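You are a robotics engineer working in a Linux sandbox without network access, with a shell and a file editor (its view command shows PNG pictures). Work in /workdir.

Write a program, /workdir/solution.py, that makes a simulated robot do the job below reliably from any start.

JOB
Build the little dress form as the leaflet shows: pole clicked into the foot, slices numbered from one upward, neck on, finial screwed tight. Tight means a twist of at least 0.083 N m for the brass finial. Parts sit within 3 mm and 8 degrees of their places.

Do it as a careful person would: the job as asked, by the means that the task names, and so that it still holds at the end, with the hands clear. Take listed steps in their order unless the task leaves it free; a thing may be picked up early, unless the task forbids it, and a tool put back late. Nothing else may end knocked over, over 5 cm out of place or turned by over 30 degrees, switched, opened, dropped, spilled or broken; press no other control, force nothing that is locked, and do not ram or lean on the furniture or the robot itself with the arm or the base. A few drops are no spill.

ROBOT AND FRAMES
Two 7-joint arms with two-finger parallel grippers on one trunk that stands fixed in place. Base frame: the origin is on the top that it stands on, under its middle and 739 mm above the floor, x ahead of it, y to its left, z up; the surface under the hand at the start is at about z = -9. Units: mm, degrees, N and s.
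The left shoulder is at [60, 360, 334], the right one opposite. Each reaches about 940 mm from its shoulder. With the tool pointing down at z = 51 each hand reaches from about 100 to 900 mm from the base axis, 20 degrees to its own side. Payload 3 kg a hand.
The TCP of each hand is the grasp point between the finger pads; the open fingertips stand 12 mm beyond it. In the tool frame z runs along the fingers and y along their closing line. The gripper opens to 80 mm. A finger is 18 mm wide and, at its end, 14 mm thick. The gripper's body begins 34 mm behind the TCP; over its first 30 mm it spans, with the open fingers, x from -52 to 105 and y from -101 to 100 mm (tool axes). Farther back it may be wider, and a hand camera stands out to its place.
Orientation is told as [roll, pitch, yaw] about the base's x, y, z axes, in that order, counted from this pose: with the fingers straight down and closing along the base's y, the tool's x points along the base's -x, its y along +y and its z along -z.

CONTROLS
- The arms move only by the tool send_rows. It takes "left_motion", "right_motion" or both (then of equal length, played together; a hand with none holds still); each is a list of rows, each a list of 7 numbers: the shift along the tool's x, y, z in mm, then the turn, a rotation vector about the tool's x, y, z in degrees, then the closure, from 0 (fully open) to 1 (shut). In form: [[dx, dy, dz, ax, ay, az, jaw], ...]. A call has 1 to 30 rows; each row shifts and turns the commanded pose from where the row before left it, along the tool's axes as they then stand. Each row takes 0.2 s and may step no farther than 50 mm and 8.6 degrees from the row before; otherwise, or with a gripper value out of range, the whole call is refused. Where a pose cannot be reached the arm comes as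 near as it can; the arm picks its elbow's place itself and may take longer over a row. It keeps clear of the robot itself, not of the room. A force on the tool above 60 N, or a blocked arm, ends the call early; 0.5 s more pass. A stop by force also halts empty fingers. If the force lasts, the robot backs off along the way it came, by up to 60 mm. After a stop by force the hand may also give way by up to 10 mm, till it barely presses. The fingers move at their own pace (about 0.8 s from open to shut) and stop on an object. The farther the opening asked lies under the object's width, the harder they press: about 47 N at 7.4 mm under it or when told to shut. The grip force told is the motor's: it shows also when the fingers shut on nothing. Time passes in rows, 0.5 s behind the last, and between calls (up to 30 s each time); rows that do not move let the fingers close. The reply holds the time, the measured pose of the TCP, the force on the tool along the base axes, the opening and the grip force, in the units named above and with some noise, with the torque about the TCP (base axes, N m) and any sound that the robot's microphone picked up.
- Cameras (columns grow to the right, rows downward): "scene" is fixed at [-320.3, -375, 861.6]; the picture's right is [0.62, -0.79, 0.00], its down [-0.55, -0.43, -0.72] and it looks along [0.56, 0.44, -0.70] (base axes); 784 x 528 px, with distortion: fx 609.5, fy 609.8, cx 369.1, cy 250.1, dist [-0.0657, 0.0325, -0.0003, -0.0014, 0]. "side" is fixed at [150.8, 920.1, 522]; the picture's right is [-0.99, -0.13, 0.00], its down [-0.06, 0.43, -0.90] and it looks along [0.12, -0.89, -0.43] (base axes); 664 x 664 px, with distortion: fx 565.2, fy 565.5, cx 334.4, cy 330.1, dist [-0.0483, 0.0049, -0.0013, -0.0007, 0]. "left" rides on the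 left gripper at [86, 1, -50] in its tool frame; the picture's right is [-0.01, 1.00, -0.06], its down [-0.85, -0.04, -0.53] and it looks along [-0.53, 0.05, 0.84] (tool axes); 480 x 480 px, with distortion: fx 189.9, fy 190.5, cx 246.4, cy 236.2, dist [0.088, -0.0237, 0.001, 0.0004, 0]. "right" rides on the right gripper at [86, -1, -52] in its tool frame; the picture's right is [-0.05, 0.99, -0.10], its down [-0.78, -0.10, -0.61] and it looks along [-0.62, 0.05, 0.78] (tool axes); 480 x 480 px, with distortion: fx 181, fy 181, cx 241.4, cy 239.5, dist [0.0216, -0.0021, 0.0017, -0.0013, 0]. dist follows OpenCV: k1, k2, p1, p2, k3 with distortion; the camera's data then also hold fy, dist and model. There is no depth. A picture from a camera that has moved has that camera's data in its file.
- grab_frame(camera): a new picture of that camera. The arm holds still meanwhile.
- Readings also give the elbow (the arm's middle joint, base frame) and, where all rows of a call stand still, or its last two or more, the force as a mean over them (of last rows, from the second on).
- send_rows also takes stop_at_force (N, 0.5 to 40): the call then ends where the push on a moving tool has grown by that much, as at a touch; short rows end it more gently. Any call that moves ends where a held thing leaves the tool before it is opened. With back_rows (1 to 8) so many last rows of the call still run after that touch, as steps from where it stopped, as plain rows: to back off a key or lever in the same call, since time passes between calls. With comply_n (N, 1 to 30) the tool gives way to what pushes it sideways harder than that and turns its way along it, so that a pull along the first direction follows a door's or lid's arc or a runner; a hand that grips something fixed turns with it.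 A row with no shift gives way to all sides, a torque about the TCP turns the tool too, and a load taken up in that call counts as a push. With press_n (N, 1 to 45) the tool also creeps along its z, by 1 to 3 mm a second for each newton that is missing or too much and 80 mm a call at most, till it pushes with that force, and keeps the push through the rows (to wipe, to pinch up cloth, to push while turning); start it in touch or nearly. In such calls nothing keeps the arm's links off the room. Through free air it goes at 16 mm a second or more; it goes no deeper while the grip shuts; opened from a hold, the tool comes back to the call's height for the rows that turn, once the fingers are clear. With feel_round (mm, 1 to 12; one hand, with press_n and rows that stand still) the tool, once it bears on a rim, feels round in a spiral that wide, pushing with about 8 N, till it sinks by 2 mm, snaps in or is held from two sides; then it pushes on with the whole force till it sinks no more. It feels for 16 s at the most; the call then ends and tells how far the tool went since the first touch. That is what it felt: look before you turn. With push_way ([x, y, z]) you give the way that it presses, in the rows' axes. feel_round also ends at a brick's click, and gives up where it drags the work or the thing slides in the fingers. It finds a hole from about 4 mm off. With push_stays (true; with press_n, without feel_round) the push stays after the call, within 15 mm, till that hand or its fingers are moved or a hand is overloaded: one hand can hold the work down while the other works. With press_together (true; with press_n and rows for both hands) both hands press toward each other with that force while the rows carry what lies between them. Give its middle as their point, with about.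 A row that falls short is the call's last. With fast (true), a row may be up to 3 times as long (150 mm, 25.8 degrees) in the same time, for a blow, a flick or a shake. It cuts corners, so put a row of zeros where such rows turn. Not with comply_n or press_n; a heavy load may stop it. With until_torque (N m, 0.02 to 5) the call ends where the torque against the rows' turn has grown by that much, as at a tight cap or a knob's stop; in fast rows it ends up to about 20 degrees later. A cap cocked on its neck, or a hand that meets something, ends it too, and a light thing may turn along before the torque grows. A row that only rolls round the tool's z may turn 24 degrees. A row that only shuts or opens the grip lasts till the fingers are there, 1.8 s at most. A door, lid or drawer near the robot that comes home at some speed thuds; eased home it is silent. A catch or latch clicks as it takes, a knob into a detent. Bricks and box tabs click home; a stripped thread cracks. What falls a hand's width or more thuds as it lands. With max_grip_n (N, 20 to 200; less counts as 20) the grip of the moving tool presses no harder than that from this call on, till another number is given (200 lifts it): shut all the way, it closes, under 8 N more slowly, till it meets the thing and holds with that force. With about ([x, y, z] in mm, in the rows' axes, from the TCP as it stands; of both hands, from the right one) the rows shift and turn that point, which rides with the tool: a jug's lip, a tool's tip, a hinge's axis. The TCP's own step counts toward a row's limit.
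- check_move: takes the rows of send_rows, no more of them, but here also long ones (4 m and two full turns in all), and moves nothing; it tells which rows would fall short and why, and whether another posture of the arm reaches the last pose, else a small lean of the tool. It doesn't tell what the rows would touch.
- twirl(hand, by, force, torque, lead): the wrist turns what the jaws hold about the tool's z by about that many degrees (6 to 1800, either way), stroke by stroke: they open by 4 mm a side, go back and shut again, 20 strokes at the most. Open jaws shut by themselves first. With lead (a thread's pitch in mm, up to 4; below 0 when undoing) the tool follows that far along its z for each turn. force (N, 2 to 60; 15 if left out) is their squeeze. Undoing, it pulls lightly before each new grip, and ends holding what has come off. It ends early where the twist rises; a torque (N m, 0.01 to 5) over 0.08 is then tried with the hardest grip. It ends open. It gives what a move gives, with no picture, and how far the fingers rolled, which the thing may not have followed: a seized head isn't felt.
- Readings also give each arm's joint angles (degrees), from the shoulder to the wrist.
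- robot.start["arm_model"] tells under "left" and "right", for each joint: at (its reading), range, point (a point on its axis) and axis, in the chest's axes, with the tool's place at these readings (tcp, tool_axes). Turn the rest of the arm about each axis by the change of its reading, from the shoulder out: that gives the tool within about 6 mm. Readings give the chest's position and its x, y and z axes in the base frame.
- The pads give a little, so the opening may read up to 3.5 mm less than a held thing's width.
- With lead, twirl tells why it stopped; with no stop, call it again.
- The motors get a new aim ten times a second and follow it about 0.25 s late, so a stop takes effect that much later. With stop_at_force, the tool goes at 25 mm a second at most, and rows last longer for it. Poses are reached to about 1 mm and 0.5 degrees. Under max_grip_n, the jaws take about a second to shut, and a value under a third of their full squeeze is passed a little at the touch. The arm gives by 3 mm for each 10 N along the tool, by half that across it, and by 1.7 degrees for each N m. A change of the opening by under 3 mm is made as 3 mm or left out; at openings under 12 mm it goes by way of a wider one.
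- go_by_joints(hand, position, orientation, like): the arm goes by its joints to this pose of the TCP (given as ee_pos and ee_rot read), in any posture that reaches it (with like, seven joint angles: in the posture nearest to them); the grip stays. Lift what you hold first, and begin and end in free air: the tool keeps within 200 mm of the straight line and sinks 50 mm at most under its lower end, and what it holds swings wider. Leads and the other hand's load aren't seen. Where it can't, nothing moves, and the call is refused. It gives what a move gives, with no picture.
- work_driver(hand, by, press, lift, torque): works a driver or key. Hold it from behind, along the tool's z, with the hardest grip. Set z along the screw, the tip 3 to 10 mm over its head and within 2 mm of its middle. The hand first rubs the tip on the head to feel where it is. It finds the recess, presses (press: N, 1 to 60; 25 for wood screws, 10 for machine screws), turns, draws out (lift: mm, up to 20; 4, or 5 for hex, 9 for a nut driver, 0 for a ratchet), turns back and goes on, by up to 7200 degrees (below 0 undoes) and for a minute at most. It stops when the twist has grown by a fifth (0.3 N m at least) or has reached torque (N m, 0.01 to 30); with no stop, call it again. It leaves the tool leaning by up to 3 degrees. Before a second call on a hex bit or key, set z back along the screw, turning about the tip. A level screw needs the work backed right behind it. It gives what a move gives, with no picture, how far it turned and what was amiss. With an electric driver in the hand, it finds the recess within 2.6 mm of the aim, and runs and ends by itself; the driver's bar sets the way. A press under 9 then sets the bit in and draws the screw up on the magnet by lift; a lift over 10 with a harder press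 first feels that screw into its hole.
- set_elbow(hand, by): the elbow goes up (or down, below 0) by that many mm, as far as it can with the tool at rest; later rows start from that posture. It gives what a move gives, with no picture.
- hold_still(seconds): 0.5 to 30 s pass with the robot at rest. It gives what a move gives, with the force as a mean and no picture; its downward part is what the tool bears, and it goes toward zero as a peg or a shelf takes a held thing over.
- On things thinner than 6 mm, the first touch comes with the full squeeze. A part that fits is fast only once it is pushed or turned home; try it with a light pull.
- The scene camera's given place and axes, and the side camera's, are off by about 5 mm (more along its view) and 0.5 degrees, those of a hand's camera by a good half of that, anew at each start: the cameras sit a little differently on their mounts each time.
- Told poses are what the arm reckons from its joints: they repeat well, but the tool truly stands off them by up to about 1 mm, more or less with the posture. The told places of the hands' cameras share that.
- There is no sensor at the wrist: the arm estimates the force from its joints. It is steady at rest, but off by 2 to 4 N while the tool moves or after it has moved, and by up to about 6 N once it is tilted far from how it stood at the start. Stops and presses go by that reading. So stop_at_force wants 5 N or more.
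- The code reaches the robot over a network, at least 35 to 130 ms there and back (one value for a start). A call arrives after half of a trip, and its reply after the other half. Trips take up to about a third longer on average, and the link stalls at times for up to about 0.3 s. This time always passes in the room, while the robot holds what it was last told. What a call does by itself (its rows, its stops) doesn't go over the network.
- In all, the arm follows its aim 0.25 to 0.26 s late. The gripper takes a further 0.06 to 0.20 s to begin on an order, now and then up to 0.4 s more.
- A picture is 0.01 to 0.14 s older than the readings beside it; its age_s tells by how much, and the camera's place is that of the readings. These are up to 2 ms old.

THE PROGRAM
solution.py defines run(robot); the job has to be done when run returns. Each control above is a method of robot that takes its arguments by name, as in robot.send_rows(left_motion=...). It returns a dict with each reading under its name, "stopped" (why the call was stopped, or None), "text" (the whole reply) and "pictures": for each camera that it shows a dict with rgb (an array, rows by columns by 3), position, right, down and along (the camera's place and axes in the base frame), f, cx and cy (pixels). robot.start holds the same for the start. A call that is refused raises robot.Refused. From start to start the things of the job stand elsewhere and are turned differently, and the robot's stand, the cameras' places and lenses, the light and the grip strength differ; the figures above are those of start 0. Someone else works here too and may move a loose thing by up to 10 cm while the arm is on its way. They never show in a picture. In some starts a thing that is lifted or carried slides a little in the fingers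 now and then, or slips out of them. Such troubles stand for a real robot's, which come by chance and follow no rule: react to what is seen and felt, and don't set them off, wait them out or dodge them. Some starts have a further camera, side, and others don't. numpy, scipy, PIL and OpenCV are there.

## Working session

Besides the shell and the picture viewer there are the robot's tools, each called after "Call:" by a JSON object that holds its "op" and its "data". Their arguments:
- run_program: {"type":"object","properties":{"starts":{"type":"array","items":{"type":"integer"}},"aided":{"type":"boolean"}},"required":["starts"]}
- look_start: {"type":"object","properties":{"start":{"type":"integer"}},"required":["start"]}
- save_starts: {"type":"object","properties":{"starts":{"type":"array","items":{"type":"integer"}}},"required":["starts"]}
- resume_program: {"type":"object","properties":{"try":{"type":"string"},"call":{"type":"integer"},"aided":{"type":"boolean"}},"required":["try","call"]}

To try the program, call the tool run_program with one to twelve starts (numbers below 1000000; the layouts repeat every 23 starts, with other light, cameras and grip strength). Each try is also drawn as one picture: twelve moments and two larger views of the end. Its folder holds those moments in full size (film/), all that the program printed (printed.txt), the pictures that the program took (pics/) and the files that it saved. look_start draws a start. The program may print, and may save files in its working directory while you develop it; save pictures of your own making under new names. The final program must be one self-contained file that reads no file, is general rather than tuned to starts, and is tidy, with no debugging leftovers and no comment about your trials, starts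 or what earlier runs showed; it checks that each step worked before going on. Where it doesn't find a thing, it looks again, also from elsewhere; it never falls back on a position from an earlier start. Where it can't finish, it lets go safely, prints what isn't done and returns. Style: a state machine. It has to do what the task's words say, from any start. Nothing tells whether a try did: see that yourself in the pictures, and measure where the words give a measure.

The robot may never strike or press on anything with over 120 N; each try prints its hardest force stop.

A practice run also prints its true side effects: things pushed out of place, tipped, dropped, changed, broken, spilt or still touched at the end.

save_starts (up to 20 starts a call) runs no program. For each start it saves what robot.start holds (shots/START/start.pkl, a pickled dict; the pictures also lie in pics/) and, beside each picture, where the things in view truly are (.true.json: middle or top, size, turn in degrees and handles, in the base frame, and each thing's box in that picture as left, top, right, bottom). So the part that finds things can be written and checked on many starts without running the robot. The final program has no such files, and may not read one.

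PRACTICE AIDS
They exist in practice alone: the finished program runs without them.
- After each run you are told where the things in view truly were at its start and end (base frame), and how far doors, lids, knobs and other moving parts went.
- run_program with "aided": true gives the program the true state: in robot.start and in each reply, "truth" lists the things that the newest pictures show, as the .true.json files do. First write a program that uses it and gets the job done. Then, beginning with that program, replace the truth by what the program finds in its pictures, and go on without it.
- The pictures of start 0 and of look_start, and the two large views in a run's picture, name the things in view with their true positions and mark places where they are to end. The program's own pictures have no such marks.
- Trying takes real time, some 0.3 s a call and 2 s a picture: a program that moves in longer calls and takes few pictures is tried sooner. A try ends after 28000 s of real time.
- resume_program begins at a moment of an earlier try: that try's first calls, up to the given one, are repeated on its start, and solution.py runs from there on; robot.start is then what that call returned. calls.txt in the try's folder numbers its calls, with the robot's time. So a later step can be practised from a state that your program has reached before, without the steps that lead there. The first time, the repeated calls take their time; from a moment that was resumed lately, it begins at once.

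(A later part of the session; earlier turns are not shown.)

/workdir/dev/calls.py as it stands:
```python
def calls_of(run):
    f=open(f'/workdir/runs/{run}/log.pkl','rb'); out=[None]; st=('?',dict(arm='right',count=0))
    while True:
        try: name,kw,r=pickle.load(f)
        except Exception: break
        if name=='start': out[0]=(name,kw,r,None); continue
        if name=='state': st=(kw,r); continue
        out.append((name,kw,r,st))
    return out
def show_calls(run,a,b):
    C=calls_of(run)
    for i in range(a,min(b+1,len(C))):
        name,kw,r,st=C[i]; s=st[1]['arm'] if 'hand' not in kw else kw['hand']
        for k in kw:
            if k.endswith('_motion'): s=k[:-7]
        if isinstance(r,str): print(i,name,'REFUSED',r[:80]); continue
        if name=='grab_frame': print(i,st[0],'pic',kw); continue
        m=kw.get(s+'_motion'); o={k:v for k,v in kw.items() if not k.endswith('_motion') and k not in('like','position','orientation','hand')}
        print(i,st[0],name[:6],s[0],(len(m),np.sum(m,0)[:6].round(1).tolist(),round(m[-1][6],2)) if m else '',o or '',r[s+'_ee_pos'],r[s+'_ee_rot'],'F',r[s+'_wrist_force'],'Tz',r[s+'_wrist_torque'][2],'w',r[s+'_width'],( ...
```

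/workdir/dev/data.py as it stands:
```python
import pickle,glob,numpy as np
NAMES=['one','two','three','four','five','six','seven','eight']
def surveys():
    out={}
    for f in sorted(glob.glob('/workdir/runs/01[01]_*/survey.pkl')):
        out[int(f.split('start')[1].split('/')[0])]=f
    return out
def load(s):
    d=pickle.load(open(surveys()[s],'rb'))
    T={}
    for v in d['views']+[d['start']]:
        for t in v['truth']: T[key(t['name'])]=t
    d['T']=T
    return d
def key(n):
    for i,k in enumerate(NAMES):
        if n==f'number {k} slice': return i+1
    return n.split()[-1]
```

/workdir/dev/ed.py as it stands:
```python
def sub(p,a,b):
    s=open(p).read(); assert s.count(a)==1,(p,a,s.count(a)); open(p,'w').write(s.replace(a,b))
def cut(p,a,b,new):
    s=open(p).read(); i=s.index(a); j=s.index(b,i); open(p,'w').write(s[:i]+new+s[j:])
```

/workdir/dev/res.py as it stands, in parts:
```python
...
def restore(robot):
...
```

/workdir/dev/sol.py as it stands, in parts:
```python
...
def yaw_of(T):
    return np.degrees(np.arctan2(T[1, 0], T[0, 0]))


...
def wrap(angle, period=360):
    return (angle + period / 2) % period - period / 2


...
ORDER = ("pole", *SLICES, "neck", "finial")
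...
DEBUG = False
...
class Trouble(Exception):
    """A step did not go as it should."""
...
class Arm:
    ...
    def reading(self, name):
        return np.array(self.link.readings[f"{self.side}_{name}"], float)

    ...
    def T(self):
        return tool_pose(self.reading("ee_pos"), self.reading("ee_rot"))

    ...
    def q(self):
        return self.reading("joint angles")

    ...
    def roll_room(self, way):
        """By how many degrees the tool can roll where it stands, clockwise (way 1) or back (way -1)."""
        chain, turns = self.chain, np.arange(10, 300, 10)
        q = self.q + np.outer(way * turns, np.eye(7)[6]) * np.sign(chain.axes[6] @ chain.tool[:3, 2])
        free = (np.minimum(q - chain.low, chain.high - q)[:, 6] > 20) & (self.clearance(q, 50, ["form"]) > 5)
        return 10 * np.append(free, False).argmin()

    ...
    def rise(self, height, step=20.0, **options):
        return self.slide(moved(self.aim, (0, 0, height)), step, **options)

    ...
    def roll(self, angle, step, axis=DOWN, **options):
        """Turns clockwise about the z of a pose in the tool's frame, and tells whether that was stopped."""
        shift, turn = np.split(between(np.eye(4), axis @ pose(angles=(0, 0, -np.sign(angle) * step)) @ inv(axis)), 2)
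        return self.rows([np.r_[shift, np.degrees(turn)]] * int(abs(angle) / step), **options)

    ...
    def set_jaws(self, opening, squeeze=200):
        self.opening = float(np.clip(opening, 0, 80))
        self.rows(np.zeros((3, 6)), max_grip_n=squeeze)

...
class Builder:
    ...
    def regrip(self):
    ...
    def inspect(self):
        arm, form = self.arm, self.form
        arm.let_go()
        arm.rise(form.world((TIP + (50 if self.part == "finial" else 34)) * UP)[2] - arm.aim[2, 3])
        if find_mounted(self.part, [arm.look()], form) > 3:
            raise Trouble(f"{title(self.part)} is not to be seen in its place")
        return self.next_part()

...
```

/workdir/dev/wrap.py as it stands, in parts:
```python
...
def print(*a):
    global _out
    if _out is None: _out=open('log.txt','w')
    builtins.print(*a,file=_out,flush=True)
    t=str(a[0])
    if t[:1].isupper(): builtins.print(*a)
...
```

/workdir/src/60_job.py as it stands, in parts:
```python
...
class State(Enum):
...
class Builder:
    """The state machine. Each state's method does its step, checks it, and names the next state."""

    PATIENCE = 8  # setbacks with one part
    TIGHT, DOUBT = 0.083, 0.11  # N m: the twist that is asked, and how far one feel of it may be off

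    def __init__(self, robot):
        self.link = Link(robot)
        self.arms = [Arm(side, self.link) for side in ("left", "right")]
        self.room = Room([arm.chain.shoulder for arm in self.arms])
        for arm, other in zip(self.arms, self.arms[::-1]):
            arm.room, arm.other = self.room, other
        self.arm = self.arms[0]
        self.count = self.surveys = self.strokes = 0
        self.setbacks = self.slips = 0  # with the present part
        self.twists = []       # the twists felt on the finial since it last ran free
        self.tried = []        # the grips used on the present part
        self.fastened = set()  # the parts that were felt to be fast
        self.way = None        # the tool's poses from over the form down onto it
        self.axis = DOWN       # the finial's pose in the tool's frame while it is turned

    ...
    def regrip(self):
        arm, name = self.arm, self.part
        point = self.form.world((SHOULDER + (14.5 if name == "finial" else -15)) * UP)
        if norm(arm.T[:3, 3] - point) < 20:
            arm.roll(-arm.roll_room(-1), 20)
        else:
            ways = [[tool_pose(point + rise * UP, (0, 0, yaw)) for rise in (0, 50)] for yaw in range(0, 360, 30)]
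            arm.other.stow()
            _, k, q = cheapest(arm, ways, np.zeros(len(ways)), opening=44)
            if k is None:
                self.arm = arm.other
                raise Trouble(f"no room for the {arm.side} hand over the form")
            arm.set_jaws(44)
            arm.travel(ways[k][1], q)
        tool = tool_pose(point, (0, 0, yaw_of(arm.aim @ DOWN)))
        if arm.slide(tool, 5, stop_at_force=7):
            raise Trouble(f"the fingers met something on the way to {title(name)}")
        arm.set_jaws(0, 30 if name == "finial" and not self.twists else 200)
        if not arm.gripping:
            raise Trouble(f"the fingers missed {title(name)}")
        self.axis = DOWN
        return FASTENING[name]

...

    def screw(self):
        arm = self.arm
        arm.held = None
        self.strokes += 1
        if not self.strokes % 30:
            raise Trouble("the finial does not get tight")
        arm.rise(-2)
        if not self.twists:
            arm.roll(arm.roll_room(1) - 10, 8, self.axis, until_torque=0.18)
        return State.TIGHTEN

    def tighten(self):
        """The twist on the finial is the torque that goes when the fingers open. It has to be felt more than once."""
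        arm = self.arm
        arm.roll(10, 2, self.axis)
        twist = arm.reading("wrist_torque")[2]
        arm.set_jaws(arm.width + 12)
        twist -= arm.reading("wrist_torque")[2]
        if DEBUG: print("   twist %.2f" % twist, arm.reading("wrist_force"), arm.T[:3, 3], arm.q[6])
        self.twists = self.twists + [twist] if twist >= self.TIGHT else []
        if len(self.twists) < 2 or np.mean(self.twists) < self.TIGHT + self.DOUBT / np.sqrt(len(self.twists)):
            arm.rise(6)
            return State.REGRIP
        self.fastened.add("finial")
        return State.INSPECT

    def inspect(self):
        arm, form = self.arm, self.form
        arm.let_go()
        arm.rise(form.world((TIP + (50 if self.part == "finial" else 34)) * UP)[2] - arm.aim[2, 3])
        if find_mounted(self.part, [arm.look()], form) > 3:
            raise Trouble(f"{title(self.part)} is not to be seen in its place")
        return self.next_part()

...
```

```bash
cd /workdir && cat dev/twists.py; cat dev/wrap.py; cat dev/deploy.sh; cat dev/mkresume.py; cat py; ls dev runs | head -100
```

```text
import re
for run in sys.argv[2:]:
    C=calls_of(run); out=[]
    for i in range(1,len(C)-1):
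        if C[i][3][0]=='tighten' and C[i-1][3][1] is not C[i][3][1]:
            s=C[i][3][1]['arm']; g=lambda k,n:np.array(C[k][2][s+'_'+n])
            rows=C[i-1][1].get(s+'_motion'); st=re.search(r'row (\d+)',C[i-1][2]['text']) if C[i-1][2]['stopped'] else None
            out.append(f"   stroke {rows[0][5]*len(rows):4.0f} stop {st and int(st[1])*8} g {g(i,'finger_force'):.0f} Tz pre {g(i-2,'wrist_torque')[2]:5.2f} end {g(i-1,'wrist_torque')[2]:5.2f} +10 {g(i,'wrist_torque')[2]:5.2f} open {g(i+1,'wrist_torque')[2]:5.2f} => {g(i,'wrist_torque')[2]-g(i+1,'wrist_torque')[2]:5.2f} dyaw {wrap(g(i,'ee_rot')[2]-g(i+1,'ee_rot')[2]):4.1f} dq7 {(g(i+1,'joint angles')-g(i,'joint angles'))[6]:4.1f} dF {(g(i,'wrist_force')-g(i+1,'wrist_force')).round(1)} dp {(g(i,'ee_pos')-g(i+1,'ee_pos')).round(1)}")
    print(run); print('\n'.join(out[-int(sys.argv[1]):]))


# ---- dev wrapper
DEBUG = True
import builtins
_out=None
def print(*a):
    global _out
    if _out is None: _out=open('log.txt','w')
    builtins.print(*a,file=_out,flush=True)
    t=str(a[0])
    if t[:1].isupper(): builtins.print(*a)
import pickle, time, traceback
np.set_printoptions(precision=2, suppress=True, linewidth=170)
def key_(n):
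    for i,k in enumerate(['one','two','three','four','five','six','seven','eight']):
        if n==f'number {k} slice': return i+1
    return n.split()[-1]
def pack(r):
    r=dict(r); r['pictures']={k:{**p,'rgb':cv2.imencode('.png',p['rgb'],[cv2.IMWRITE_PNG_COMPRESSION,1])[1]} for k,p in r.get('pictures',{}).items()}
    return r
class Spy:
    def __init__(s,robot):
        s.r=robot; s.Refused=robot.Refused; s.start=robot.start; s.n=0; s.pics=0; s.truth={}
        s.f=None if 'replay' in vars(type(robot)) else open('log.pkl','wb'); s.put(('start',{},pack(robot.start)))
    def put(s,x):
        if s.f: pickle.dump(x,s.f); s.f.flush()
    def __getattr__(s,name):
        def call(**kw):
            s.n+=1
            try: r=getattr(s.r,name)(**kw)
            except s.Refused as e:
                s.put((name,kw,str(e))); print('   !refused',s.n,name,str(e)[:110]); raise
            s.put((name,kw,pack(r))); s.pics+=name=='grab_frame'
            for t in r.get('truth',[]) if name=='grab_frame' else []: s.truth[key_(t['name'])]=t
            odd=[l[:90] for l in r['text'].split('\n') if l.startswith(('heard','stopped','fingers rolled')) or 'leant' in l or 'short' in l]
            if odd: print('   !',s.n,name,odd)
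            return r
        return call
def _state(name):
    old=getattr(Builder,name)
    def new(self):
        spy=self.link.robot; t=time.process_time()
        print(f"{name} {ORDER[min(self.count,10)]} call {spy.n} pic {spy.pics} t {self.link.readings['clock']}")
        spy.put(('state',name,dict(count=self.count,arm=self.arm.side,things={k:(b.T,b.scale) for k,b in self.room.things.items()},board=self.room.board,scale=self.room.scale,
            eyes=[a.eye.error.copy() for a in self.arms],casts=[a.eye.cast for a in self.arms],held=self.arm.held and (self.arm.held.name,self.arm.held.T),way=self.way,surveys=self.surveys,aims=[(a.aim,a.opening) for a in self.arms])))
        try: return old(self)
        finally:
            a=self.arm
            if name=='survey':
                print('   eyes',[a.eye.error[:3] for a in self.arms],'scale %.3f'%self.room.scale,'cpu %.0f'%(time.process_time()-t),{k:round(np.degrees(np.arccos(b.T[2,2].clip(-1,1)))) for k,b in self.room.things.items() if b.T[2,2]<.9995})
                E=[b.world(b.shape.height/2*UP)-spy.truth[k]['centre'] for k,b in self.room.things.items() if k in spy.truth and k in ORDER]
                if E: print('   err mean',np.mean(E,0),'max',np.abs(E).max(0))
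            if name in('fetch','line_up') and a.held:
                H=DOWN@a.held.T
                print('   held',a.side,H[:3,3],Rotation.from_matrix(H[:3,:3]).as_euler('xyz',degrees=True).round(1),'w',a.width,'tool',a.reading('ee_pos'),a.reading('ee_rot'))
            if name=='line_up' and self.way: print('   hover off',(a.T-self.way[1])[:3,3],'form',self.form.T[:3,3],'%.1f'%yaw_of(self.form.T),[spy.truth['foot'][k] for k in('centre','yaw')] if 'foot' in spy.truth else '')
    setattr(Builder,name,new)
for _s in State:
    if _s is not State.DONE: _state(_s.name.lower())
_run=run
def run(robot):
    try: _run(Spy(robot))
    except Exception: print(traceback.format_exc())
#!/bin/sh
cd /workdir; cat src/*.py dev/wrap.py "$@" > solution.py; python3 -m py_compile solution.py && wc -l solution.py
# ./py RUN CALL STATE < dev/mkresume.py  -> dev/res.py
import base64
run,call,state=sys.argv[1],int(sys.argv[2]),sys.argv[3]
C=calls_of(run); st=dict(C[0][2]); st['pictures']={k:{a:b for a,b in p.items() if a!='rgb'} for k,p in st['pictures'].items()}; st.pop('truth',None)
name,snap=C[call+1][3]; rd={}
for c in C[1:call+1]:
    if not isinstance(c[2],str) and c[0]!='grab_frame': rd={k:v for k,v in c[2].items() if k not in('pictures','truth')}
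print('snapshot of',name,'count',snap['count'],'first call of it:',min(i for i in range(1,len(C)) if C[i][3][1] is snap))
open('/workdir/dev/res.py','w').write(f'''
import base64
_ST,_SNAP,_RD=pickle.loads(base64.b64decode({base64.b64encode(pickle.dumps((st,snap,rd)))!r}))
def restore(robot):
    spy=Spy(robot); spy.start=_ST; spy.n={call}; spy.put(('start',{{}},{{**_ST,'pictures':{{k:{{**p,'rgb':cv2.imencode('.png',np.zeros((2,2,3),'u1'))[1]}} for k,p in _ST['pictures'].items()}}}}))
    b=Builder(spy); s=_SNAP; b.link.readings.update(_RD); b.count=s['count']; b.surveys=s['surveys']; b.way=s['way']
    b.room.furnish(s['board'],s['scale'])
    b.room.things={{k:Body(k,form_shape(b.count) if k=='form' else SHAPES[k],T,sc) for k,(T,sc) in s['things'].items() if not isinstance(k,tuple)}}
    for a,e,c,(aim,o) in zip(b.arms,s['eyes'],s['casts'],s['aims']): a.eye.error,a.eye.cast,a.aim,a.opening=e,c,aim,o
    b.arm=b.arms[s['arm']=='right']
    if s['held']: b.arm.held=Body(s['held'][0],SHAPES[s['held'][0]],s['held'][1],s['scale'])
    return b
def run(robot):
    try: restore(robot).run(State.{state})
    except Exception: print(traceback.format_exc())
''')
#!/bin/sh
# dev helper: build, then run python code from stdin with the dev tools loaded
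cd /workdir; rm -f pics/a.png; dev/build.sh
{ echo "import sys; sys.path.insert(0,'/workdir/dev')"; echo "from vt import *"; echo "np.set_printoptions(precision=2,suppress=True,linewidth=170)"; cat; } > /tmp/t_$$.py
OMP_NUM_THREADS=1 OPENBLAS_NUM_THREADS=1 python3 /tmp/t_$$.py "$@"
dev:
aid.py
base.py
brief.py
build.sh
calls.py
closeups.py
data.py
deploy.sh
ed.py
edges.py
exp.py
exp_self.py
feas.py
fetches.py
keep
lay.py
learn.py
mkresume.py
moved.py
ov.py
part.sh
res.py
sheet.py
sol.py
survey_collect.py
sv.py
t_load.py
twists.py
v0.py
vt.py
w.py
wrap.py

runs:
003_start0
004_start0
005_start0
006_start0
007_start0
008_start0
009_start0
010_start0
010_start3
010_start6
011_start24
011_start25
011_start27
011_start28
011_start31
011_start32
011_start35
011_start36
011_start37
011_start40
011_start41
011_start43
012_start37
013_start0
014_start35
015_start30
016_start0
017_start0
018_start0
019_start0
019_start2
020_start0
021_start1
021_start2
021_start4
021_start5
022_start5
023_start4
024_start4
025_start4
026_start2
027_start2
028_start2
029_start2
030_start19
030_start2
030_start4
030_start5
031_start4
032_start10
032_start11
032_start4
032_start7
032_start8
032_start9
```

```bash
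cd /workdir && cat dev/vt.py; cat dev/brief.py; ls runs/032*; python3 dev/brief.py 032
```

```text
import sys; sys.path.insert(0,'/workdir/dev')
from sol import *
import sol, pickle, time
from data import load, key, surveys
def eyes_of(st): return {s:Eye(st['pictures'][s],tool_pose(st[s+'_ee_pos'],st[s+'_ee_rot'])) for s in ('left','right')}
def views_of(d,eyes=None):
    eyes=eyes or eyes_of(d['start'])
    return [View(p,eyes[s],v.get('opening',80)) for v in d['views'] for s,p in v['pictures'].items()]
def true_bodies(T):
    sc=T['board']['size'][0]/656 if 'board' in T else T['pole']['size'][2]/167.2
    B={}
    for k,t in T.items():
        if k not in SHAPES or k in ('board','leaflet'): continue
        z=t['foot_top_z'][0] if t['tilt']<1 else t['centre'][2]-SHAPES[k].height*sc/2
        B[k]=Body(k,SHAPES[k],pose([*t['centre'][:2],z],(0,0,t['yaw'])),sc)
    B['holder']=Body('holder',SHAPES['holder'],moved(B['pole'].T,(0,0,-4)),sc)
    return B
def draw(view,bodies,centre=None,half=60,size=300,others=(),dots=True):
    c=view.project(np.array(centre,float))[0] if centre is not None else np.array([240,240.])
    k=size/(2*half); M=np.array([[k,0,size/2-k*c[0]],[0,k,size/2-k*c[1]]])
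    im=cv2.warpAffine(view.image.astype('u1'),M,(size,size),flags=cv2.INTER_CUBIC)
    for b in bodies if dots else []:
        e=Edges(view,b,[*bodies,*others])
        if not len(e): continue
        pts,px,n,_=e.geometry(view,b); off,tr=e.match(view,px,n,2)
        for p,o,t in zip(px@M[:,:2].T+M[:,2],off,tr):
            cv2.circle(im,tuple((p*8).astype(int)),6,(0,255,0) if abs(o)<.8 and t>.3 else (255,0,0),-1,cv2.LINE_AA,3)
    return im
def near(view,b,size=300,**kw):
    c=b.world(np.array([0,0,b.shape.height/2])); r=norm(b.shape.points-[0,0,b.shape.height/2],axis=1).max()
    half=1.25*r*view.focal[0]/max(30,(c-view.place)@view.T[:3,2])
    return draw(view,[b],c,half,size,**kw)
def save(ims,cols,name='a'):
    ims=list(ims)+[ims[0]*0]*(-len(ims)%cols)
    cv2.imwrite(f'/workdir/pics/{name}.png',np.vstack([np.hstack(ims[i:i+cols]) for i in range(0,len(ims),cols)])[...,::-1])
def label(im,t):
    cv2.putText(im,str(t),(3,14),0,.45,(255,255,0),1,cv2.LINE_AA); return im
def close(run='014_start35'):
    d=pickle.load(open(f'/workdir/runs/{run}/close.pkl','rb')); V=views_of(d); B=true_bodies(d['T'])
    return d,V,B
def near_views(V,b,n=3):
    c=b.world(np.array([[0,0,b.shape.height*(.9 if b.name=='pole' else .5)]]))
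    return sorted([v for v in V if v.shows(c)[0] and np.abs(v.project(c)[0]-240).max()<190],key=lambda v:norm(v.place-c))[:n]
def stock(V,verbose=False):
    room=Room([np.array([60,360,334.]),np.array([60,-360,334.])])
    board=find_board(V); room.furnish(board.T,board.scale)
    foot=room.things['foot']=find_foot(V,room)
    T=board.T@pose(HOLDER_ON_BOARD*board.scale,(0,0,90))
    room.things['holder']=Body('holder',SHAPES['holder'],T,board.scale)
    room.things['pole']=Body('pole',SHAPES['pole'],moved(T,(0,0,4)),board.scale)
    room.things['leaflet']=find_leaflet(V,room)
    room.things.update(find_parts(V,room,[*SLICES,'neck','finial']))
    bs=[board]+[b for k,b in room.things.items() if k!='leaflet']
    q=fit(bs,V,[LOOSE if tilt_of(b.T)>.5 else LEVEL for b in bs],calibrate=True,reaches=(3,3,2,2,1.5))
    room.furnish(board.T,board.scale)
    return room,{b.name:x for b,x in zip(bs,q)}
def report(s,room,q,T):
    bad=[];E=[]
    for k in [*SLICES,'neck','finial','foot','pole','leaflet']:
        b=room.things.get(k); t=T[k]
        if b is None: bad.append(f'{k} MISSING'); continue
        c=b.world(np.array([96.5,0,0] if k=='leaflet' else [0,0,b.shape.height/2])); e=c-t['centre']; dy=wrap(yaw_of(b.T)-t['yaw']-90*(k=='leaflet'),180)*(k!='finial')
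        if k=='leaflet': e[2]=0
        E.append(e[2])
        if norm(e[:2])>(1.3 if k!='leaflet' else 5) or abs(e[2])>2.5 or abs(dy)>2.5 or abs(tilt_of(b.T)-t['tilt'])>2.5: bad.append(f"{k} {e.round(1)} yaw {dy:.1f} tilt {tilt_of(b.T):.0f}/{t['tilt']}")
    print(s,'dz %.1f'%np.median(E),'q',np.array([q.get(k,0) for k in [*SLICES,'neck','finial','foot','pole']]),bad)
exec(open('/workdir/dev/aid.py').read())
class Fake:
    def __init__(s,st): s.start=st
def layout_room(s):
    import json,glob
    st=pickle.load(open(f'/workdir/shots/{s}/start.pkl','rb')); T={}
    for f in glob.glob(f'/workdir/shots/{s}/pics/*.true.json'):
        for t in json.load(open(f))['things']: T[key_(t['name'])]=t
    for k in surveys():
        if k%23==s: d=load(k); T=d['T']; st=d['start']
    link,room,L,R=make_arms(Fake(st)); true_room(room,T)
    for a in (L,R): link.readings[a.side+'_joint angles']=a.park_q
    return link,room,L,R,T
def why(arm,q,opening):
    m,r,l=arm.chain.cover(q,arm.hand(opening)); mv=l>=2; out=[]
    for b in arm.room.stand+arm.room.around+list(arm.room.things.values()):
        g=b.gap(m[:,mv],(r+8*(l<6))[mv]); i=np.unravel_index(g.argmin(),g.shape); out.append((round(g.min()),b.name,int(l[mv][i[1]]),m[:,mv][i].round().tolist()))
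    th,sz,tl=arm.other.chain.cover(arm.other.park_q[None],HAND_ROUGH)
    ap=cdist(m.reshape(-1,3),th[0]).reshape(len(q),len(r),-1)-r[:,None]-sz; i=np.unravel_index(ap.argmin(),ap.shape); out.append((round(ap.min()-10),'other',int(l[i[1]]),int(tl[i[2]])))
    far,near=l>=5,l<=1; own=norm(m[:,far,None]-m[:,None,near],axis=-1)-r[far,None]-r[near]; out.append((round(own.min()-10),'own'))
    return sorted(out,key=lambda x:x[0])[:2]
def unpack(r):
    r=dict(r); r['pictures']={k:{**p,'rgb':cv2.imdecode(p['rgb'],1)} for k,p in r.get('pictures',{}).items()}
    return r
def read_log(run):
    """list of pictures: dict(state, part, view, snap (state at its start), after (next state's snap), truth, call)"""
    import glob
    f=open(glob.glob(f'/workdir/runs/{run}/log.pkl')[0],'rb'); out=[]; rd={}; n=0; pend=[]
    while True:
        try: name,kw,r=pickle.load(f)
        except Exception: break
        if name=='start': st=unpack(r); rd.update(r); continue
        if name=='state':
            for p in pend: p['after']=r
            pend=[]; state,snap=kw,r; continue
        n+=1
        if isinstance(r,str): continue
        if name!='grab_frame': rd.update(r); continue
        side=kw['camera']; out.append(dict(state=state,part=ORDER[min(snap['count'],10)],snap=snap,after=snap,raw=r,side=side,width=rd[side+'_width'],call=n,start=st,k=len(pend),truth={key_(t['name']):t for t in r.get('truth',[])})); pend.append(out[-1])
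    return out
def view_of(p,eye=None):
    if eye is None:
        eye=eyes_of(p['start'])[p['side']]; i=p['side']=='right'; eye.error=p['after']['eyes'][i].copy(); eye.cast=p['after']['casts'][i]
    return View(unpack(p['raw'])['pictures'][p['side']],eye,p['width'])
def thing_of(snap,k):
    T,sc=snap['things'][k]; return Body(k,form_shape(snap['count']) if k=='form' else SHAPES[k],T.copy(),sc)
def held_of(snap): return Body(snap['held'][0],SHAPES[snap['held'][0]],snap['held'][1].copy(),snap['scale'])
def hs(b):
    H=DOWN@b.T; return np.r_[H[:3,3],Rotation.from_matrix(H[:3,:3]).as_euler('xyz',degrees=True)].round(1)
exec(open('/workdir/dev/calls.py').read())
import sys,re,glob
for d in sorted(glob.glob(f'/workdir/runs/{sys.argv[1]}_start*'),key=lambda d:int(d.split('start')[1])):
    L=open(d+'/log.txt').read().split('\n'); part=None; low={}; m={}; tw=[]; ev=[]
    for l in L:
        g=re.match(r'([a-z_]+) (\w+) call (\d+)',l)
        if g: st,part=g[1],g[2]; ev+=[f'{st}:{part}'] if st in('survey','set_down') and g[3]!='0' else []
        if 'lowered' in l: low[part]=low.get(part,0)+1
        if l.startswith('   mounted'): m.setdefault(part,[]).append((l.split()[2],l.replace(']','').split()[-1]))
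        if l.startswith('   twist'): tw.append(l.split()[1])
        if 'left the tool' in l: ev.append(f'LOST {part} in {st}')
        if 'refused' in l: ev.append('refused')
        if 'Traceback' in l: ev.append('CRASH')
    print(d.split('/')[-1],'pecks',{k:v for k,v in low.items() if v>1},'weak',{k:v for k,v in m.items() if any(float(a)<.65 or abs(float(b))>2 for a,b in v)},'\n    twist',' '.join(tw),'\n   ',ev)
runs/032_start10:
calls.txt
film
film.png
log.pkl
log.txt
pics
printed.txt
solution.py

runs/032_start11:
calls.txt
film
film.png
log.pkl
log.txt
pics
printed.txt
solution.py

runs/032_start4:
calls.txt
film
film.png
log.pkl
log.txt
pics
printed.txt
solution.py

runs/032_start7:
calls.txt
film
film.png
log.pkl
log.txt
pics
printed.txt
solution.py

runs/032_start8:
calls.txt
film
film.png
log.pkl
log.txt
pics
printed.txt
solution.py

runs/032_start9:
calls.txt
film
film.png
log.pkl
log.txt
pics
printed.txt
solution.py
032_start4 pecks {'3': 2, '4': 2} weak {'neck': [('0.46', '2.86'), ('0.91', '-0.5')]} 
    twist 0.00 0.02 -0.01 0.00 0.01 -0.02 -0.01 0.24 0.17 
    ['survey:1', 'LOST 2 in line_up', 'survey:2', 'set_down:neck', 'survey:neck', 'LOST finial in fetch', 'set_down:finial']
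032_start7 pecks {'neck': 5} weak {} 
    twist 0.00 -0.11 0.00 -0.21 0.05 0.00 0.06 -0.12 0.40 0.40 
    ['LOST pole in fetch', 'survey:pole']
032_start8 pecks {'pole': 2, '4': 2} weak {'8': [('0.6', '0.15')], 'neck': [('0.42', '-0.19'), ('0.74', '-0.45')], 'finial': [('0.61', '-0.05')]} 
    twist -0.07 0.02 -0.01 -0.02 -0.01 0.03 -0.01 -0.13 -0.13 -0.02 0.00 0.01 -0.11 0.02 0.28 0.00 0.24 0.37 
    ['set_down:8', 'survey:neck']
032_start9 pecks {'neck': 2} weak {'2': [('0.61', '0.59')], '4': [('0.86', '-2.07')], '8': [('0.62', '0.22')], 'neck': [('0.62', '1.18')], 'finial': [('0.6', '-0.63')]} 
    twist -0.01 -0.06 -0.06 -0.09 0.08 -0.07 0.03 -0.21 0.13 0.00 0.24 0.12 
    ['LOST 8 in line_up', 'survey:8', 'set_down:8', 'LOST 8 in set_down', 'survey:8', 'set_down:8']
032_start10 pecks {'4': 2, '8': 2, 'neck': 5} weak {'finial': [('0.63', '-2.22')]} 
    twist 0.01 -0.01 0.04 0.01 -0.02 0.00 0.01 -0.05 -0.02 0.18 0.37 
    ['set_down:8']
032_start11 pecks {} weak {'pole': [('0.82', '3.13'), ('0.81', '0.64')]} 
    twist 0.06 0.00 -0.02 0.20 -0.03 0.00 0.02 0.01 0.05 -0.02 0.02 -0.15 0.05 -0.13 0.06 0.59 0.54 
    ['survey:pole', 'set_down:8']
```

```bash
cd /workdir && ./py 6 032_start4 032_start8 032_start9 032_start11 < dev/twists.py | cut -c1-125; cat runs/032_start9/printed.txt; cat dev/calls.py
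```

```text
032_start4
   stroke    8 stop None g 26 Tz pre -0.20 end -0.18 +10 -0.14 open -0.14 =>  0.00 dyaw  0.1 dq7  0.1 dF [-2.2  0.5  4.6] dp 
   stroke   16 stop None g 25 Tz pre -0.15 end -0.33 +10 -0.16 open -0.17 =>  0.01 dyaw  0.0 dq7  0.1 dF [-1.6  2.5  3.4] dp 
   stroke   24 stop None g 26 Tz pre -0.21 end -0.11 +10 -0.09 open -0.07 => -0.02 dyaw  0.0 dq7  0.1 dF [ 0.9 -1.   3.7] dp 
   stroke   16 stop None g 26 Tz pre -0.19 end -0.12 +10 -0.13 open -0.12 => -0.01 dyaw  0.0 dq7  0.0 dF [ 1.2 -1.1  2.9] dp 
   stroke  240 stop 200 g 32 Tz pre -0.04 end -0.14 +10  0.09 open -0.15 =>  0.24 dyaw  0.6 dq7  0.5 dF [ 0.3 -0.2  0.1] dp [
   stroke    0 stop None g 60 Tz pre -0.19 end -0.19 +10  0.03 open -0.14 =>  0.17 dyaw  0.1 dq7  0.0 dF [ 1.7 -0.9  4.4] dp 
032_start8
   stroke   16 stop None g 25 Tz pre -0.03 end  0.02 +10 -0.10 open  0.01 => -0.11 dyaw -0.3 dq7 -0.3 dF [-0.3 -0.7  2.8] dp 
   stroke  224 stop None g 26 Tz pre  0.12 end -0.08 +10 -0.04 open -0.06 =>  0.02 dyaw  0.0 dq7 -0.2 dF [ 0.4 -1.1  2.8] dp 
   stroke  240 stop 40 g 30 Tz pre  0.04 end  0.06 +10  0.22 open -0.06 =>  0.28 dyaw  0.4 dq7  0.4 dF [0.  0.1 0.1] dp [0.  
   stroke    0 stop None g 67 Tz pre  0.04 end  0.00 +10  0.16 open  0.16 =>  0.00 dyaw  0.0 dq7  0.0 dF [0.7 1.  4.9] dp [-0
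   stroke  240 stop 16 g 29 Tz pre  0.05 end -0.03 +10  0.25 open  0.01 =>  0.24 dyaw  0.5 dq7  0.4 dF [0.2 0.  0.4] dp [0.  
   stroke    0 stop None g 67 Tz pre  0.06 end  0.05 +10  0.30 open -0.07 =>  0.37 dyaw  0.0 dq7  0.0 dF [-1.5  1.6  5.5] dp 
032_start9
   stroke   16 stop None g 28 Tz pre -0.04 end -0.19 +10 -0.01 open -0.04 =>  0.03 dyaw  0.0 dq7  0.0 dF [1.6 1.5 2.5] dp [-0
   stroke    8 stop None g 31 Tz pre  0.01 end -0.06 +10 -0.11 open  0.10 => -0.21 dyaw  0.0 dq7  0.0 dF [ 1.  -1.6  1.7] dp 
   stroke    8 stop None g 26 Tz pre -0.13 end  0.08 +10  0.01 open -0.12 =>  0.13 dyaw  0.0 dq7  0.0 dF [ 0.  -0.2  2.7] dp 
   stroke   -0 stop None g 66 Tz pre  0.02 end  0.07 +10  0.00 open  0.00 =>  0.00 dyaw  0.0 dq7  0.0 dF [-1.6 -1.4  5.6] dp 
   stroke  240 stop 104 g 32 Tz pre -0.07 end  0.02 +10  0.18 open -0.06 =>  0.24 dyaw  0.5 dq7  0.5 dF [ 0.3  0.3 -0.1] dp [
   stroke   -0 stop None g 66 Tz pre  0.12 end  0.13 +10  0.09 open -0.03 =>  0.12 dyaw -0.1 dq7  0.0 dF [0.  0.2 4.7] dp [0.
032_start11
   stroke   16 stop None g 26 Tz pre  0.15 end  0.13 +10 -0.07 open  0.08 => -0.15 dyaw  0.0 dq7  0.0 dF [-0.1  0.1  3.6] dp 
   stroke    8 stop None g 26 Tz pre  0.12 end  0.17 +10 -0.01 open -0.06 =>  0.05 dyaw  0.0 dq7 -0.1 dF [ 1.1 -1.8  4.6] dp 
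   stroke   16 stop None g 26 Tz pre  0.08 end  0.04 +10  0.12 open  0.25 => -0.13 dyaw  0.0 dq7  0.1 dF [ 2.5 -0.7  1.6] dp 
   stroke  240 stop 64 g 26 Tz pre  0.02 end  0.24 +10  0.11 open  0.05 =>  0.06 dyaw  0.0 dq7  0.0 dF [ 0.3 -0.1  0. ] dp [0
   stroke  240 stop 16 g 27 Tz pre  0.01 end  0.29 +10  0.68 open  0.09 =>  0.59 dyaw  1.1 dq7  1.0 dF [ 0.3 -0.6  0.3] dp [0
   stroke    0 stop None g 54 Tz pre  0.19 end  0.20 +10  0.71 open  0.17 =>  0.54 dyaw -0.1 dq7 -0.1 dF [-0.5 -0.1  4.9] dp 
LINE_UP: the right arm was stopped on its way
SET_DOWN: the right arm was stopped on its way
The dress form is built.
def calls_of(run):
    f=open(f'/workdir/runs/{run}/log.pkl','rb'); out=[None]; st=('?',dict(arm='right',count=0))
    while True:
        try: name,kw,r=pickle.load(f)
        except Exception: break
        if name=='start': out[0]=(name,kw,r,None); continue
        if name=='state': st=(kw,r); continue
        out.append((name,kw,r,st))
    return out
def show_calls(run,a,b):
    C=calls_of(run)
    for i in range(a,min(b+1,len(C))):
        name,kw,r,st=C[i]; s=st[1]['arm'] if 'hand' not in kw else kw['hand']
        for k in kw:
            if k.endswith('_motion'): s=k[:-7]
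        if isinstance(r,str): print(i,name,'REFUSED',r[:80]); continue
        if name=='grab_frame': print(i,st[0],'pic',kw); continue
        m=kw.get(s+'_motion'); o={k:v for k,v in kw.items() if not k.endswith('_motion') and k not in('like','position','orientation','hand')}
        print(i,st[0],name[:6],s[0],(len(m),np.sum(m,0)[:6].round(1).tolist(),round(m[-1][6],2)) if m else '',o or '',r[s+'_ee_pos'],r[s+'_ee_rot'],'F',r[s+'_wrist_force'],'Tz',r[s+'_wrist_torque'][2],'w',r[s+'_width'],(r['stopped'] or '')[:30],r.get('heard',''),'t',r['clock'])
```

```bash
cd /workdir && grep -n "^screw\|^regrip\|^lower finial\|^inspect finial" runs/032_start9/log.txt | head -8; grep -n "^screw\|^lower finial" runs/032_start11/log.txt | head -3; cat dev/exp.py | head -40
```

```text
254:lower finial call 316 pic 80 t 507.4
256:screw finial call 318 pic 80 t 509.6
259:regrip finial call 323 pic 80 t 517.2
260:screw finial call 326 pic 80 t 523.4
263:regrip finial call 331 pic 80 t 535.0
264:screw finial call 334 pic 80 t 541.2
267:regrip finial call 340 pic 80 t 553.2
268:screw finial call 343 pic 80 t 559.2
195:lower finial call 266 pic 66 t 419.3
198:screw finial call 268 pic 66 t 421.5
202:screw finial call 276 pic 66 t 437.2
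def run(robot):
  try:
    b=restore(robot); spy=b.link.robot; room=b.room; body=room.things[8]
    arm=b.arm=b.arms[1]; arm.other.stow()
    def trial(pitch,d,squeeze,off=0,roll=14.5):
        n=8; w=35*body.scale; arm.set_jaws(w+6); t=np.tan(np.radians(pitch))
        def tool(end,side):
            return body.T@pose(angles=(0,0,end))@pose(np.array([25.85,0,10.2])*body.scale,(0,roll,0))@tool_pose((0,0,0),(0,0,side))@pose((off-d*(1/t-t)/2,0,d),(0,pitch,0))@pose((9*np.sign(pitch),0,-12))
        C=list(product((0,180),(90,-90)))
        q,gaps,c=arm.postures([way_out(tool(*s)) for s in C],opening=w+6,skip=[8]); k=(gaps.clip(max=5)-c/10).argmax()
        if gaps[k]<2: print('   no room',pitch,gaps); return
        arm.travel(way_out(tool(*C[k]))[-1],q[k,-1])
        v=arm.look(); r=recognise(body,v,[],spread(2,.1,.1,3))
        down,lifted,free=way_out(tool(*C[k])); arm.slide(lifted)
        s=arm.slide(down,4,stop_at_force=6)
        z=arm.T[2,3]; f=arm.reading('wrist_force')[2]; arm.set_jaws(w-10,squeeze)
        o=f"pitch {pitch} d {d} off {off} sq {squeeze} {C[k]} {r}: stop {s} ({f}) z-plan {z-down[2,3]:.1f} dz {arm.T[2,3]-z:.1f} Fz {arm.reading('wrist_force')[2]} w {arm.width} g {arm.reading('finger_force')}"
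        rest=arm.T; s=arm.slide(moved(rest,14*UP),3); b.link.call('hold_still',seconds=1); o+=f" -> {s} w {arm.width} g {arm.reading('finger_force')}"
        if arm.reading('finger_force')>3:
            s=arm.rows([[0,0,-30,0,0,0],[-20,0,0,0,0,0],[20,20,0,0,0,0],[0,-20,0,0,0,0],[0,0,30,0,0,0]]*2); b.link.call('hold_still',seconds=3)
            H=study_load(body.at(inv(rest)@body.T),arm.look())
            o+=f" -> shaken {s} w {arm.width} g {arm.reading('finger_force')} {H and between(inv(rest)@body.T,H.T)*[1,1,1,57,57,57]}"
            arm.slide(moved(rest,1*UP),4,stop_at_force=6)
        print('  ',o)
        arm.set_jaws(w+6); arm.rise(40)
    for a in ((35,4,20),(35,4,200),(35,5,200),(35,3,200),(35,3,20),(35,2,20),(25,4,200),(25,3,20),(18,3,20),(45,5,20),(-30,4,20),(35,4,20,2),(35,4,20,-2),(35,6,20)): trial(*a)
  except Exception: print(traceback.format_exc())
```

```bash
cd /workdir && ./py 032_start9 318 SCREW < dev/mkresume.py && cat > dev/exp.py <<'E'
def run(robot):
  try:
    b=restore(robot); arm=b.arm; b.axis=arm.held.T; arm.held=None; hits=0
    def feel(tag,relieve=True,by=12):
        if relieve: arm.rise(arm.T[2,3]-arm.aim[2,3])
        arm.roll(by,3,b.axis)
        t,y,f,p=arm.reading('wrist_torque')[2],yaw_of(arm.T),arm.reading('wrist_force'),arm.T[:3,3]; q=arm.q; g=arm.reading('finger_force'); lag=wrap(y-yaw_of(arm.aim))
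        arm.set_jaws(arm.width+12)
        tw=t-arm.reading('wrist_torque')[2]
        print('X',tag,'g %.0f twist %.2f spring %.2f lag %.2f'%(g,tw,wrap(y-yaw_of(arm.T)),lag),'dF',f-arm.reading('wrist_force'),'dp',p-arm.T[:3,3],'z %.1f'%p[2])
        return tw
    for k in range(26):
        if hits<2:
            arm.rise(-2); q=arm.q[6]
            s=arm.roll(arm.roll_room(1)-15,8,b.axis,until_torque=0.2)
            hits+=feel(f'stroke {s} {arm.q[6]-q:.0f}')>0.1
        else:
            hits+=1
            if hits>9: break
            feel(f'again',hits%2,(12,24)[hits//2%2])
        arm.rise(6); b.twists=[1]*(hits>5); b.regrip()
    b.inspect()
  except Exception: print(traceback.format_exc())
E
dev/deploy.sh dev/res.py dev/exp.py
```

```text
snapshot of screw count 10 first call of it: 319
1892 solution.py
```

Call:
{"op": "resume_program", "data": {"try": "032_start9", "call": 318}}

```text
start 9: the program ran to its end; ended at 517 s after 6 calls; force stops 0; side effects: none; picture: runs/033_start9/film.png
truly, at the start (base frame, mm): iron foot middle [382.0, -170.0, 26.0], turned -92.0 degrees; number one slice middle [446.0, 27.0, 6.0], turned 91.0 degrees; number two slice middle [265.0, -166.0, 6.0], turned 117.0 degrees; number three slice middle [229.0, 67.0, 6.0], turned 104.0 degrees; number four slice middle [383.0, 218.0, 1.0], turned -24.0 degrees; number five slice middle [381.0, -287.0, 6.0], turned -14.0 degrees; number six slice middle [369.0, -36.0, 6.0], turned -115.0 degrees; number seven slice middle [406.0, -413.0, 6.0], turned -3.0 degrees; number eight slice middle [559.0, -432.0, 5.0], turned 19.0 degrees; wooden neck middle [453.0, 104.0, 7.0], turned 129.0 degrees; flat pole middle [476.0, -249.0, 86.0], turned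 -86.0 degrees; brass finial middle [281.0, 173.0, 11.0], turned -40.0 degrees; leaflet middle [636.0, -98.0, 126.0], turned -84.0 degrees; blue work board middle [375.0, -156.0, 8.0], turned -84.0 degrees; orange t-shirt middle [289.0, 371.0, 24.0], its own corners (two of the hem, then the upper outer ends) [[306.0, 339.0, 0.0], [306.0, 366.0, -6.0], [367.0, 438.0, -6.0], [191.0, 333.0, -6.0]], the middle of its top edge [266.0, 413.0, -5.0], 21% lying open
truly, at the end (base frame, mm): iron foot middle [383.0, -170.0, 26.0], turned -93.0 degrees; number one slice middle [383.0, -170.0, 61.0], turned 87.0 degrees; number two slice middle [382.0, -169.0, 76.0], turned 87.0 degrees; number three slice middle [383.0, -169.0, 91.0], turned 87.0 degrees; number four slice middle [383.0, -169.0, 105.0], turned -93.0 degrees; number five slice middle [382.0, -170.0, 120.0], turned 86.0 degrees; number six slice middle [382.0, -170.0, 135.0], turned 86.0 degrees; number seven slice middle [382.0, -169.0, 151.0], turned -90.0 degrees; number eight slice middle [382.0, -170.0, 166.0], turned -92.0 degrees; wooden neck middle [382.0, -169.0, 182.0], turned -94.0 degrees; flat pole middle [383.0, -170.0, 116.0], turned -93.0 degrees; brass finial middle [383.0, -170.0, 211.0], turned 171.0 degrees; blue work board middle [375.0, -156.0, 8.0], turned -84.0 degrees; leaflet middle [636.0, -98.0, 126.0], turned -84.0 degrees
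X stroke False 68 g 65 twist 0.00 spring 0.00 lag 0.02 dF [ 0.6 -1.3  0.5] dp [ 0.4 -0.4  0.1] z 210.8
Traceback (most recent call last):
  File "solution.py", line 1890, in run
    arm.rise(6); b.twists=[1]*(hits>5); b.regrip()
                          ~~~^^~~~~~~~
TypeError: can't multiply sequence by non-int of type 'numpy.bool'
```

```bash
cd /workdir && sed -i 's/\[1\]\*(hits>5)/[1]*int(hits>5)/; s/hits+=feel(\(.*\))>0.1/hits+=int(feel(\1)>0.1)/' dev/exp.py && dev/deploy.sh dev/res.py dev/exp.py
```

```text
1892 solution.py
```

Call:
{"op": "resume_program", "data": {"try": "032_start9", "call": 318}}

```text
start 9: the program ran to its end; ended at 755 s after 148 calls; force stops 0; side effects: none; picture: runs/034_start9/film.png
truly, at the start (base frame, mm): iron foot middle [382.0, -170.0, 26.0], turned -92.0 degrees; number one slice middle [446.0, 27.0, 6.0], turned 91.0 degrees; number two slice middle [265.0, -166.0, 6.0], turned 117.0 degrees; number three slice middle [229.0, 67.0, 6.0], turned 104.0 degrees; number four slice middle [383.0, 218.0, 1.0], turned -24.0 degrees; number five slice middle [381.0, -287.0, 6.0], turned -14.0 degrees; number six slice middle [369.0, -36.0, 6.0], turned -115.0 degrees; number seven slice middle [406.0, -413.0, 6.0], turned -3.0 degrees; number eight slice middle [559.0, -432.0, 5.0], turned 19.0 degrees; wooden neck middle [453.0, 104.0, 7.0], turned 129.0 degrees; flat pole middle [476.0, -249.0, 86.0], turned -86.0 degrees; brass finial middle [281.0, 173.0, 11.0], turned -40.0 degrees; leaflet middle [636.0, -98.0, 126.0], turned -84.0 degrees; blue work board middle [375.0, -156.0, 8.0], turned -84.0 degrees; orange t-shirt middle [289.0, 371.0, 24.0], its own corners (two of the hem,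 then the upper outer ends) [[306.0, 339.0, 0.0], [306.0, 366.0, -6.0], [367.0, 438.0, -6.0], [191.0, 333.0, -6.0]], the middle of its top edge [266.0, 413.0, -5.0], 21% lying open
truly, at the end (base frame, mm): iron foot middle [383.0, -169.0, 26.0], turned -113.0 degrees; number one slice middle [383.0, -169.0, 61.0], turned 67.0 degrees; number two slice middle [383.0, -168.0, 76.0], turned 66.0 degrees; number three slice middle [383.0, -168.0, 91.0], turned 67.0 degrees; number four slice middle [383.0, -168.0, 105.0], turned -113.0 degrees; number five slice middle [382.0, -169.0, 120.0], turned 65.0 degrees; number six slice middle [383.0, -169.0, 135.0], turned 65.0 degrees; number seven slice middle [383.0, -169.0, 151.0], turned -111.0 degrees; number eight slice middle [382.0, -169.0, 166.0], turned -113.0 degrees; wooden neck middle [382.0, -169.0, 182.0], turned -115.0 degrees; flat pole middle [383.0, -169.0, 116.0], turned -114.0 degrees; brass finial middle [383.0, -169.0, 206.0], turned -176.0 degrees; blue work board middle [376.0, -156.0, 8.0], turned -84.0 degrees; leaflet middle [636.0, -98.0, 126.0], turned -84.0 degrees
X stroke False 68 g 65 twist 0.00 spring 0.00 lag 0.02 dF [ 0.6 -1.3  0.5] dp [ 0.4 -0.4  0.1] z 210.8
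X stroke False 226 g 25 twist -0.02 spring 0.00 lag -0.07 dF [-0.3 -0.1  0. ] dp [0. 0. 0.] z 206.2
X stroke False 225 g 30 twist 0.00 spring 0.00 lag 0.13 dF [ 0.2 -0.1  0. ] dp [ 0.  -0.1  0.1] z 206.1
X stroke False 218 g 26 twist 0.01 spring 0.00 lag -0.07 dF [ 0.2 -0.2  0.7] dp [0.  0.  0.1] z 206.5
X stroke False 232 g 32 twist 0.01 spring 0.00 lag 0.03 dF [ 0.2 -0.2  0.6] dp [ 0.5 -0.8  0.1] z 206.8
X stroke False 225 g 28 twist 0.00 spring 0.00 lag -0.07 dF [ 0.2 -0.1 -0.1] dp [0.  0.  0.1] z 206.3
X stroke False 217 g 25 twist -0.01 spring 0.00 lag 0.13 dF [ 0.4 -0.1 -0.1] dp [0.1 0.6 0. ] z 206.4
X stroke False 216 g 25 twist 0.00 spring 0.00 lag -0.27 dF [ 0.1  0.  -0.1] dp [-0.1  0.   0.1] z 206.4
X stroke False 224 g 25 twist -0.01 spring 0.00 lag 0.13 dF [0.9 1.  0.1] dp [0.1 0.  0.1] z 206.7
X stroke True 134 g 34 twist 0.31 spring 0.50 lag 0.40 dF [0.1 0.1 0.3] dp [0.  0.  0.1] z 206.4
X stroke True 3 g 31 twist 0.24 spring 0.60 lag 0.20 dF [ 0.  -0.1  0.2] dp [0.  0.1 0.1] z 206.4
X again g 30 twist -0.06 spring 0.00 lag -0.30 dF [0.1 0.3 0.2] dp [0. 0. 0.] z 207.1
X again g 32 twist 0.09 spring 0.00 lag -0.30 dF [-0.1  0.2  0.1] dp [0.  0.1 0. ] z 207.5
X again g 29 twist 0.16 spring 0.00 lag -0.30 dF [ 0.  -0.1 -0.2] dp [0.  0.  0.1] z 207.1
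X again g 29 twist 0.31 spring 0.60 lag 0.10 dF [0.1 0.6 0.4] dp [0. 0. 0.] z 207.7
X again g 66 twist 0.41 spring 0.50 lag 0.10 dF [-0.1  0.9  0.3] dp [-0.1  0.   0.2] z 208.1
X again g 66 twist 0.07 spring 0.00 lag -0.40 dF [ 0.1 -0.1  0.4] dp [0. 0. 0.] z 207.6
X again g 66 twist 0.46 spring 0.60 lag 0.20 dF [0.3 0.  0. ] dp [-0.1  0.1  0. ] z 207.2
```

```bash
cd /workdir && python3 - <<'E'
exec(open('dev/ed.py').read())
P='src/60_job.py'
sub(P,'''    TIGHT, DOUBT = 0.083, 0.11  # N m: the twist that is asked, and how far one feel of it may be off''','''    TIGHT, DOUBT = 0.083, 0.04  # N m: the twist that is asked, and how far a feel of it may be off''')
sub(P,'self.count = self.surveys = self.strokes = 0','self.count = self.surveys = 0')
sub(P,'# the twists felt on the finial since it last ran free','# the twists felt on the finial, stroke by stroke')
sub(P,'arm.set_jaws(0, 30 if name == "finial" and not self.twists else 200)','arm.set_jaws(0, 30 if name == "finial" and len(self.twists) < 20 else 200)')
cut(P,'    def screw(self):','    def inspect(self):','''    def screw(self):
        arm = self.arm
        arm.held = None
        arm.rise(-2)
        arm.roll(arm.roll_room(1) - 10, 8, self.axis, until_torque=0.2)
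        return State.TIGHTEN

    def tighten(self):
        """The twist on the finial is the torque that goes when the fingers open. It has to be felt twice."""
        arm = self.arm
        arm.rise(arm.T[2, 3] - arm.aim[2, 3])
        arm.roll(8, 2, self.axis)
        torque = arm.reading("wrist_torque")[2]
        arm.set_jaws(arm.width + 12)
        self.twists.append(torque - arm.reading("wrist_torque")[2])
        if DEBUG: print("   twist %.2f" % self.twists[-1], arm.reading("wrist_force"), arm.T[:3, 3], arm.q[6])
        if sum(twist > self.TIGHT + self.DOUBT for twist in self.twists) > 1:
            self.fastened.add("finial")
            return State.INSPECT
        if not len(self.twists) % 25:
            self.setbacks += 3
            raise Trouble("the finial does not get tight")
        arm.rise(6)
        return State.REGRIP

''')
E
cat dev/ed.py; ./py <<'E'
import glob,os
for f in sorted(glob.glob('/workdir/runs/*/log.pkl')):
    run=f.split('/')[-2]
    try: C=calls_of(run)
    except Exception as e: continue
    for i in range(1,len(C)):
        r=C[i][2]
        if isinstance(r,str): continue
        if r.get('stopped') and 'left' in r['stopped']:
            s=C[i][3][1]['arm']; j=max(k for k in range(i) if k and 'max_grip_n' in C[k][1])
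            print(run,i,C[i][3][0],ORDER[C[i][3][1]['count']],C[i][0],r[s+'_ee_pos'],'rise %.0f'%(r[s+'_ee_pos'][2]-C[j][2][s+'_ee_pos'][2]),'dt %.1f'%(r['clock']-C[j][2]['clock']),r.get('heard'),r['stopped'][:60])
E
```

```text
def sub(p,a,b):
    s=open(p).read(); assert s.count(a)==1,(p,a,s.count(a)); open(p,'w').write(s.replace(a,b))
def cut(p,a,b,new):
    s=open(p).read(); i=s.index(a); j=s.index(b,i); open(p,'w').write(s[:i]+new+s[j:])Traceback (most recent call last):
  File "/tmp/t_4712.py", line 13, in <module>
    s=C[i][3][1]['arm']; j=max(k for k in range(i) if k and 'max_grip_n' in C[k][1])
                           ~~~^^^^^^^^^^^^^^^^^^^^^^^^^^^^^^^^^^^^^^^^^^^^^^^^^^^^^^
ValueError: max() iterable argument is empty
```

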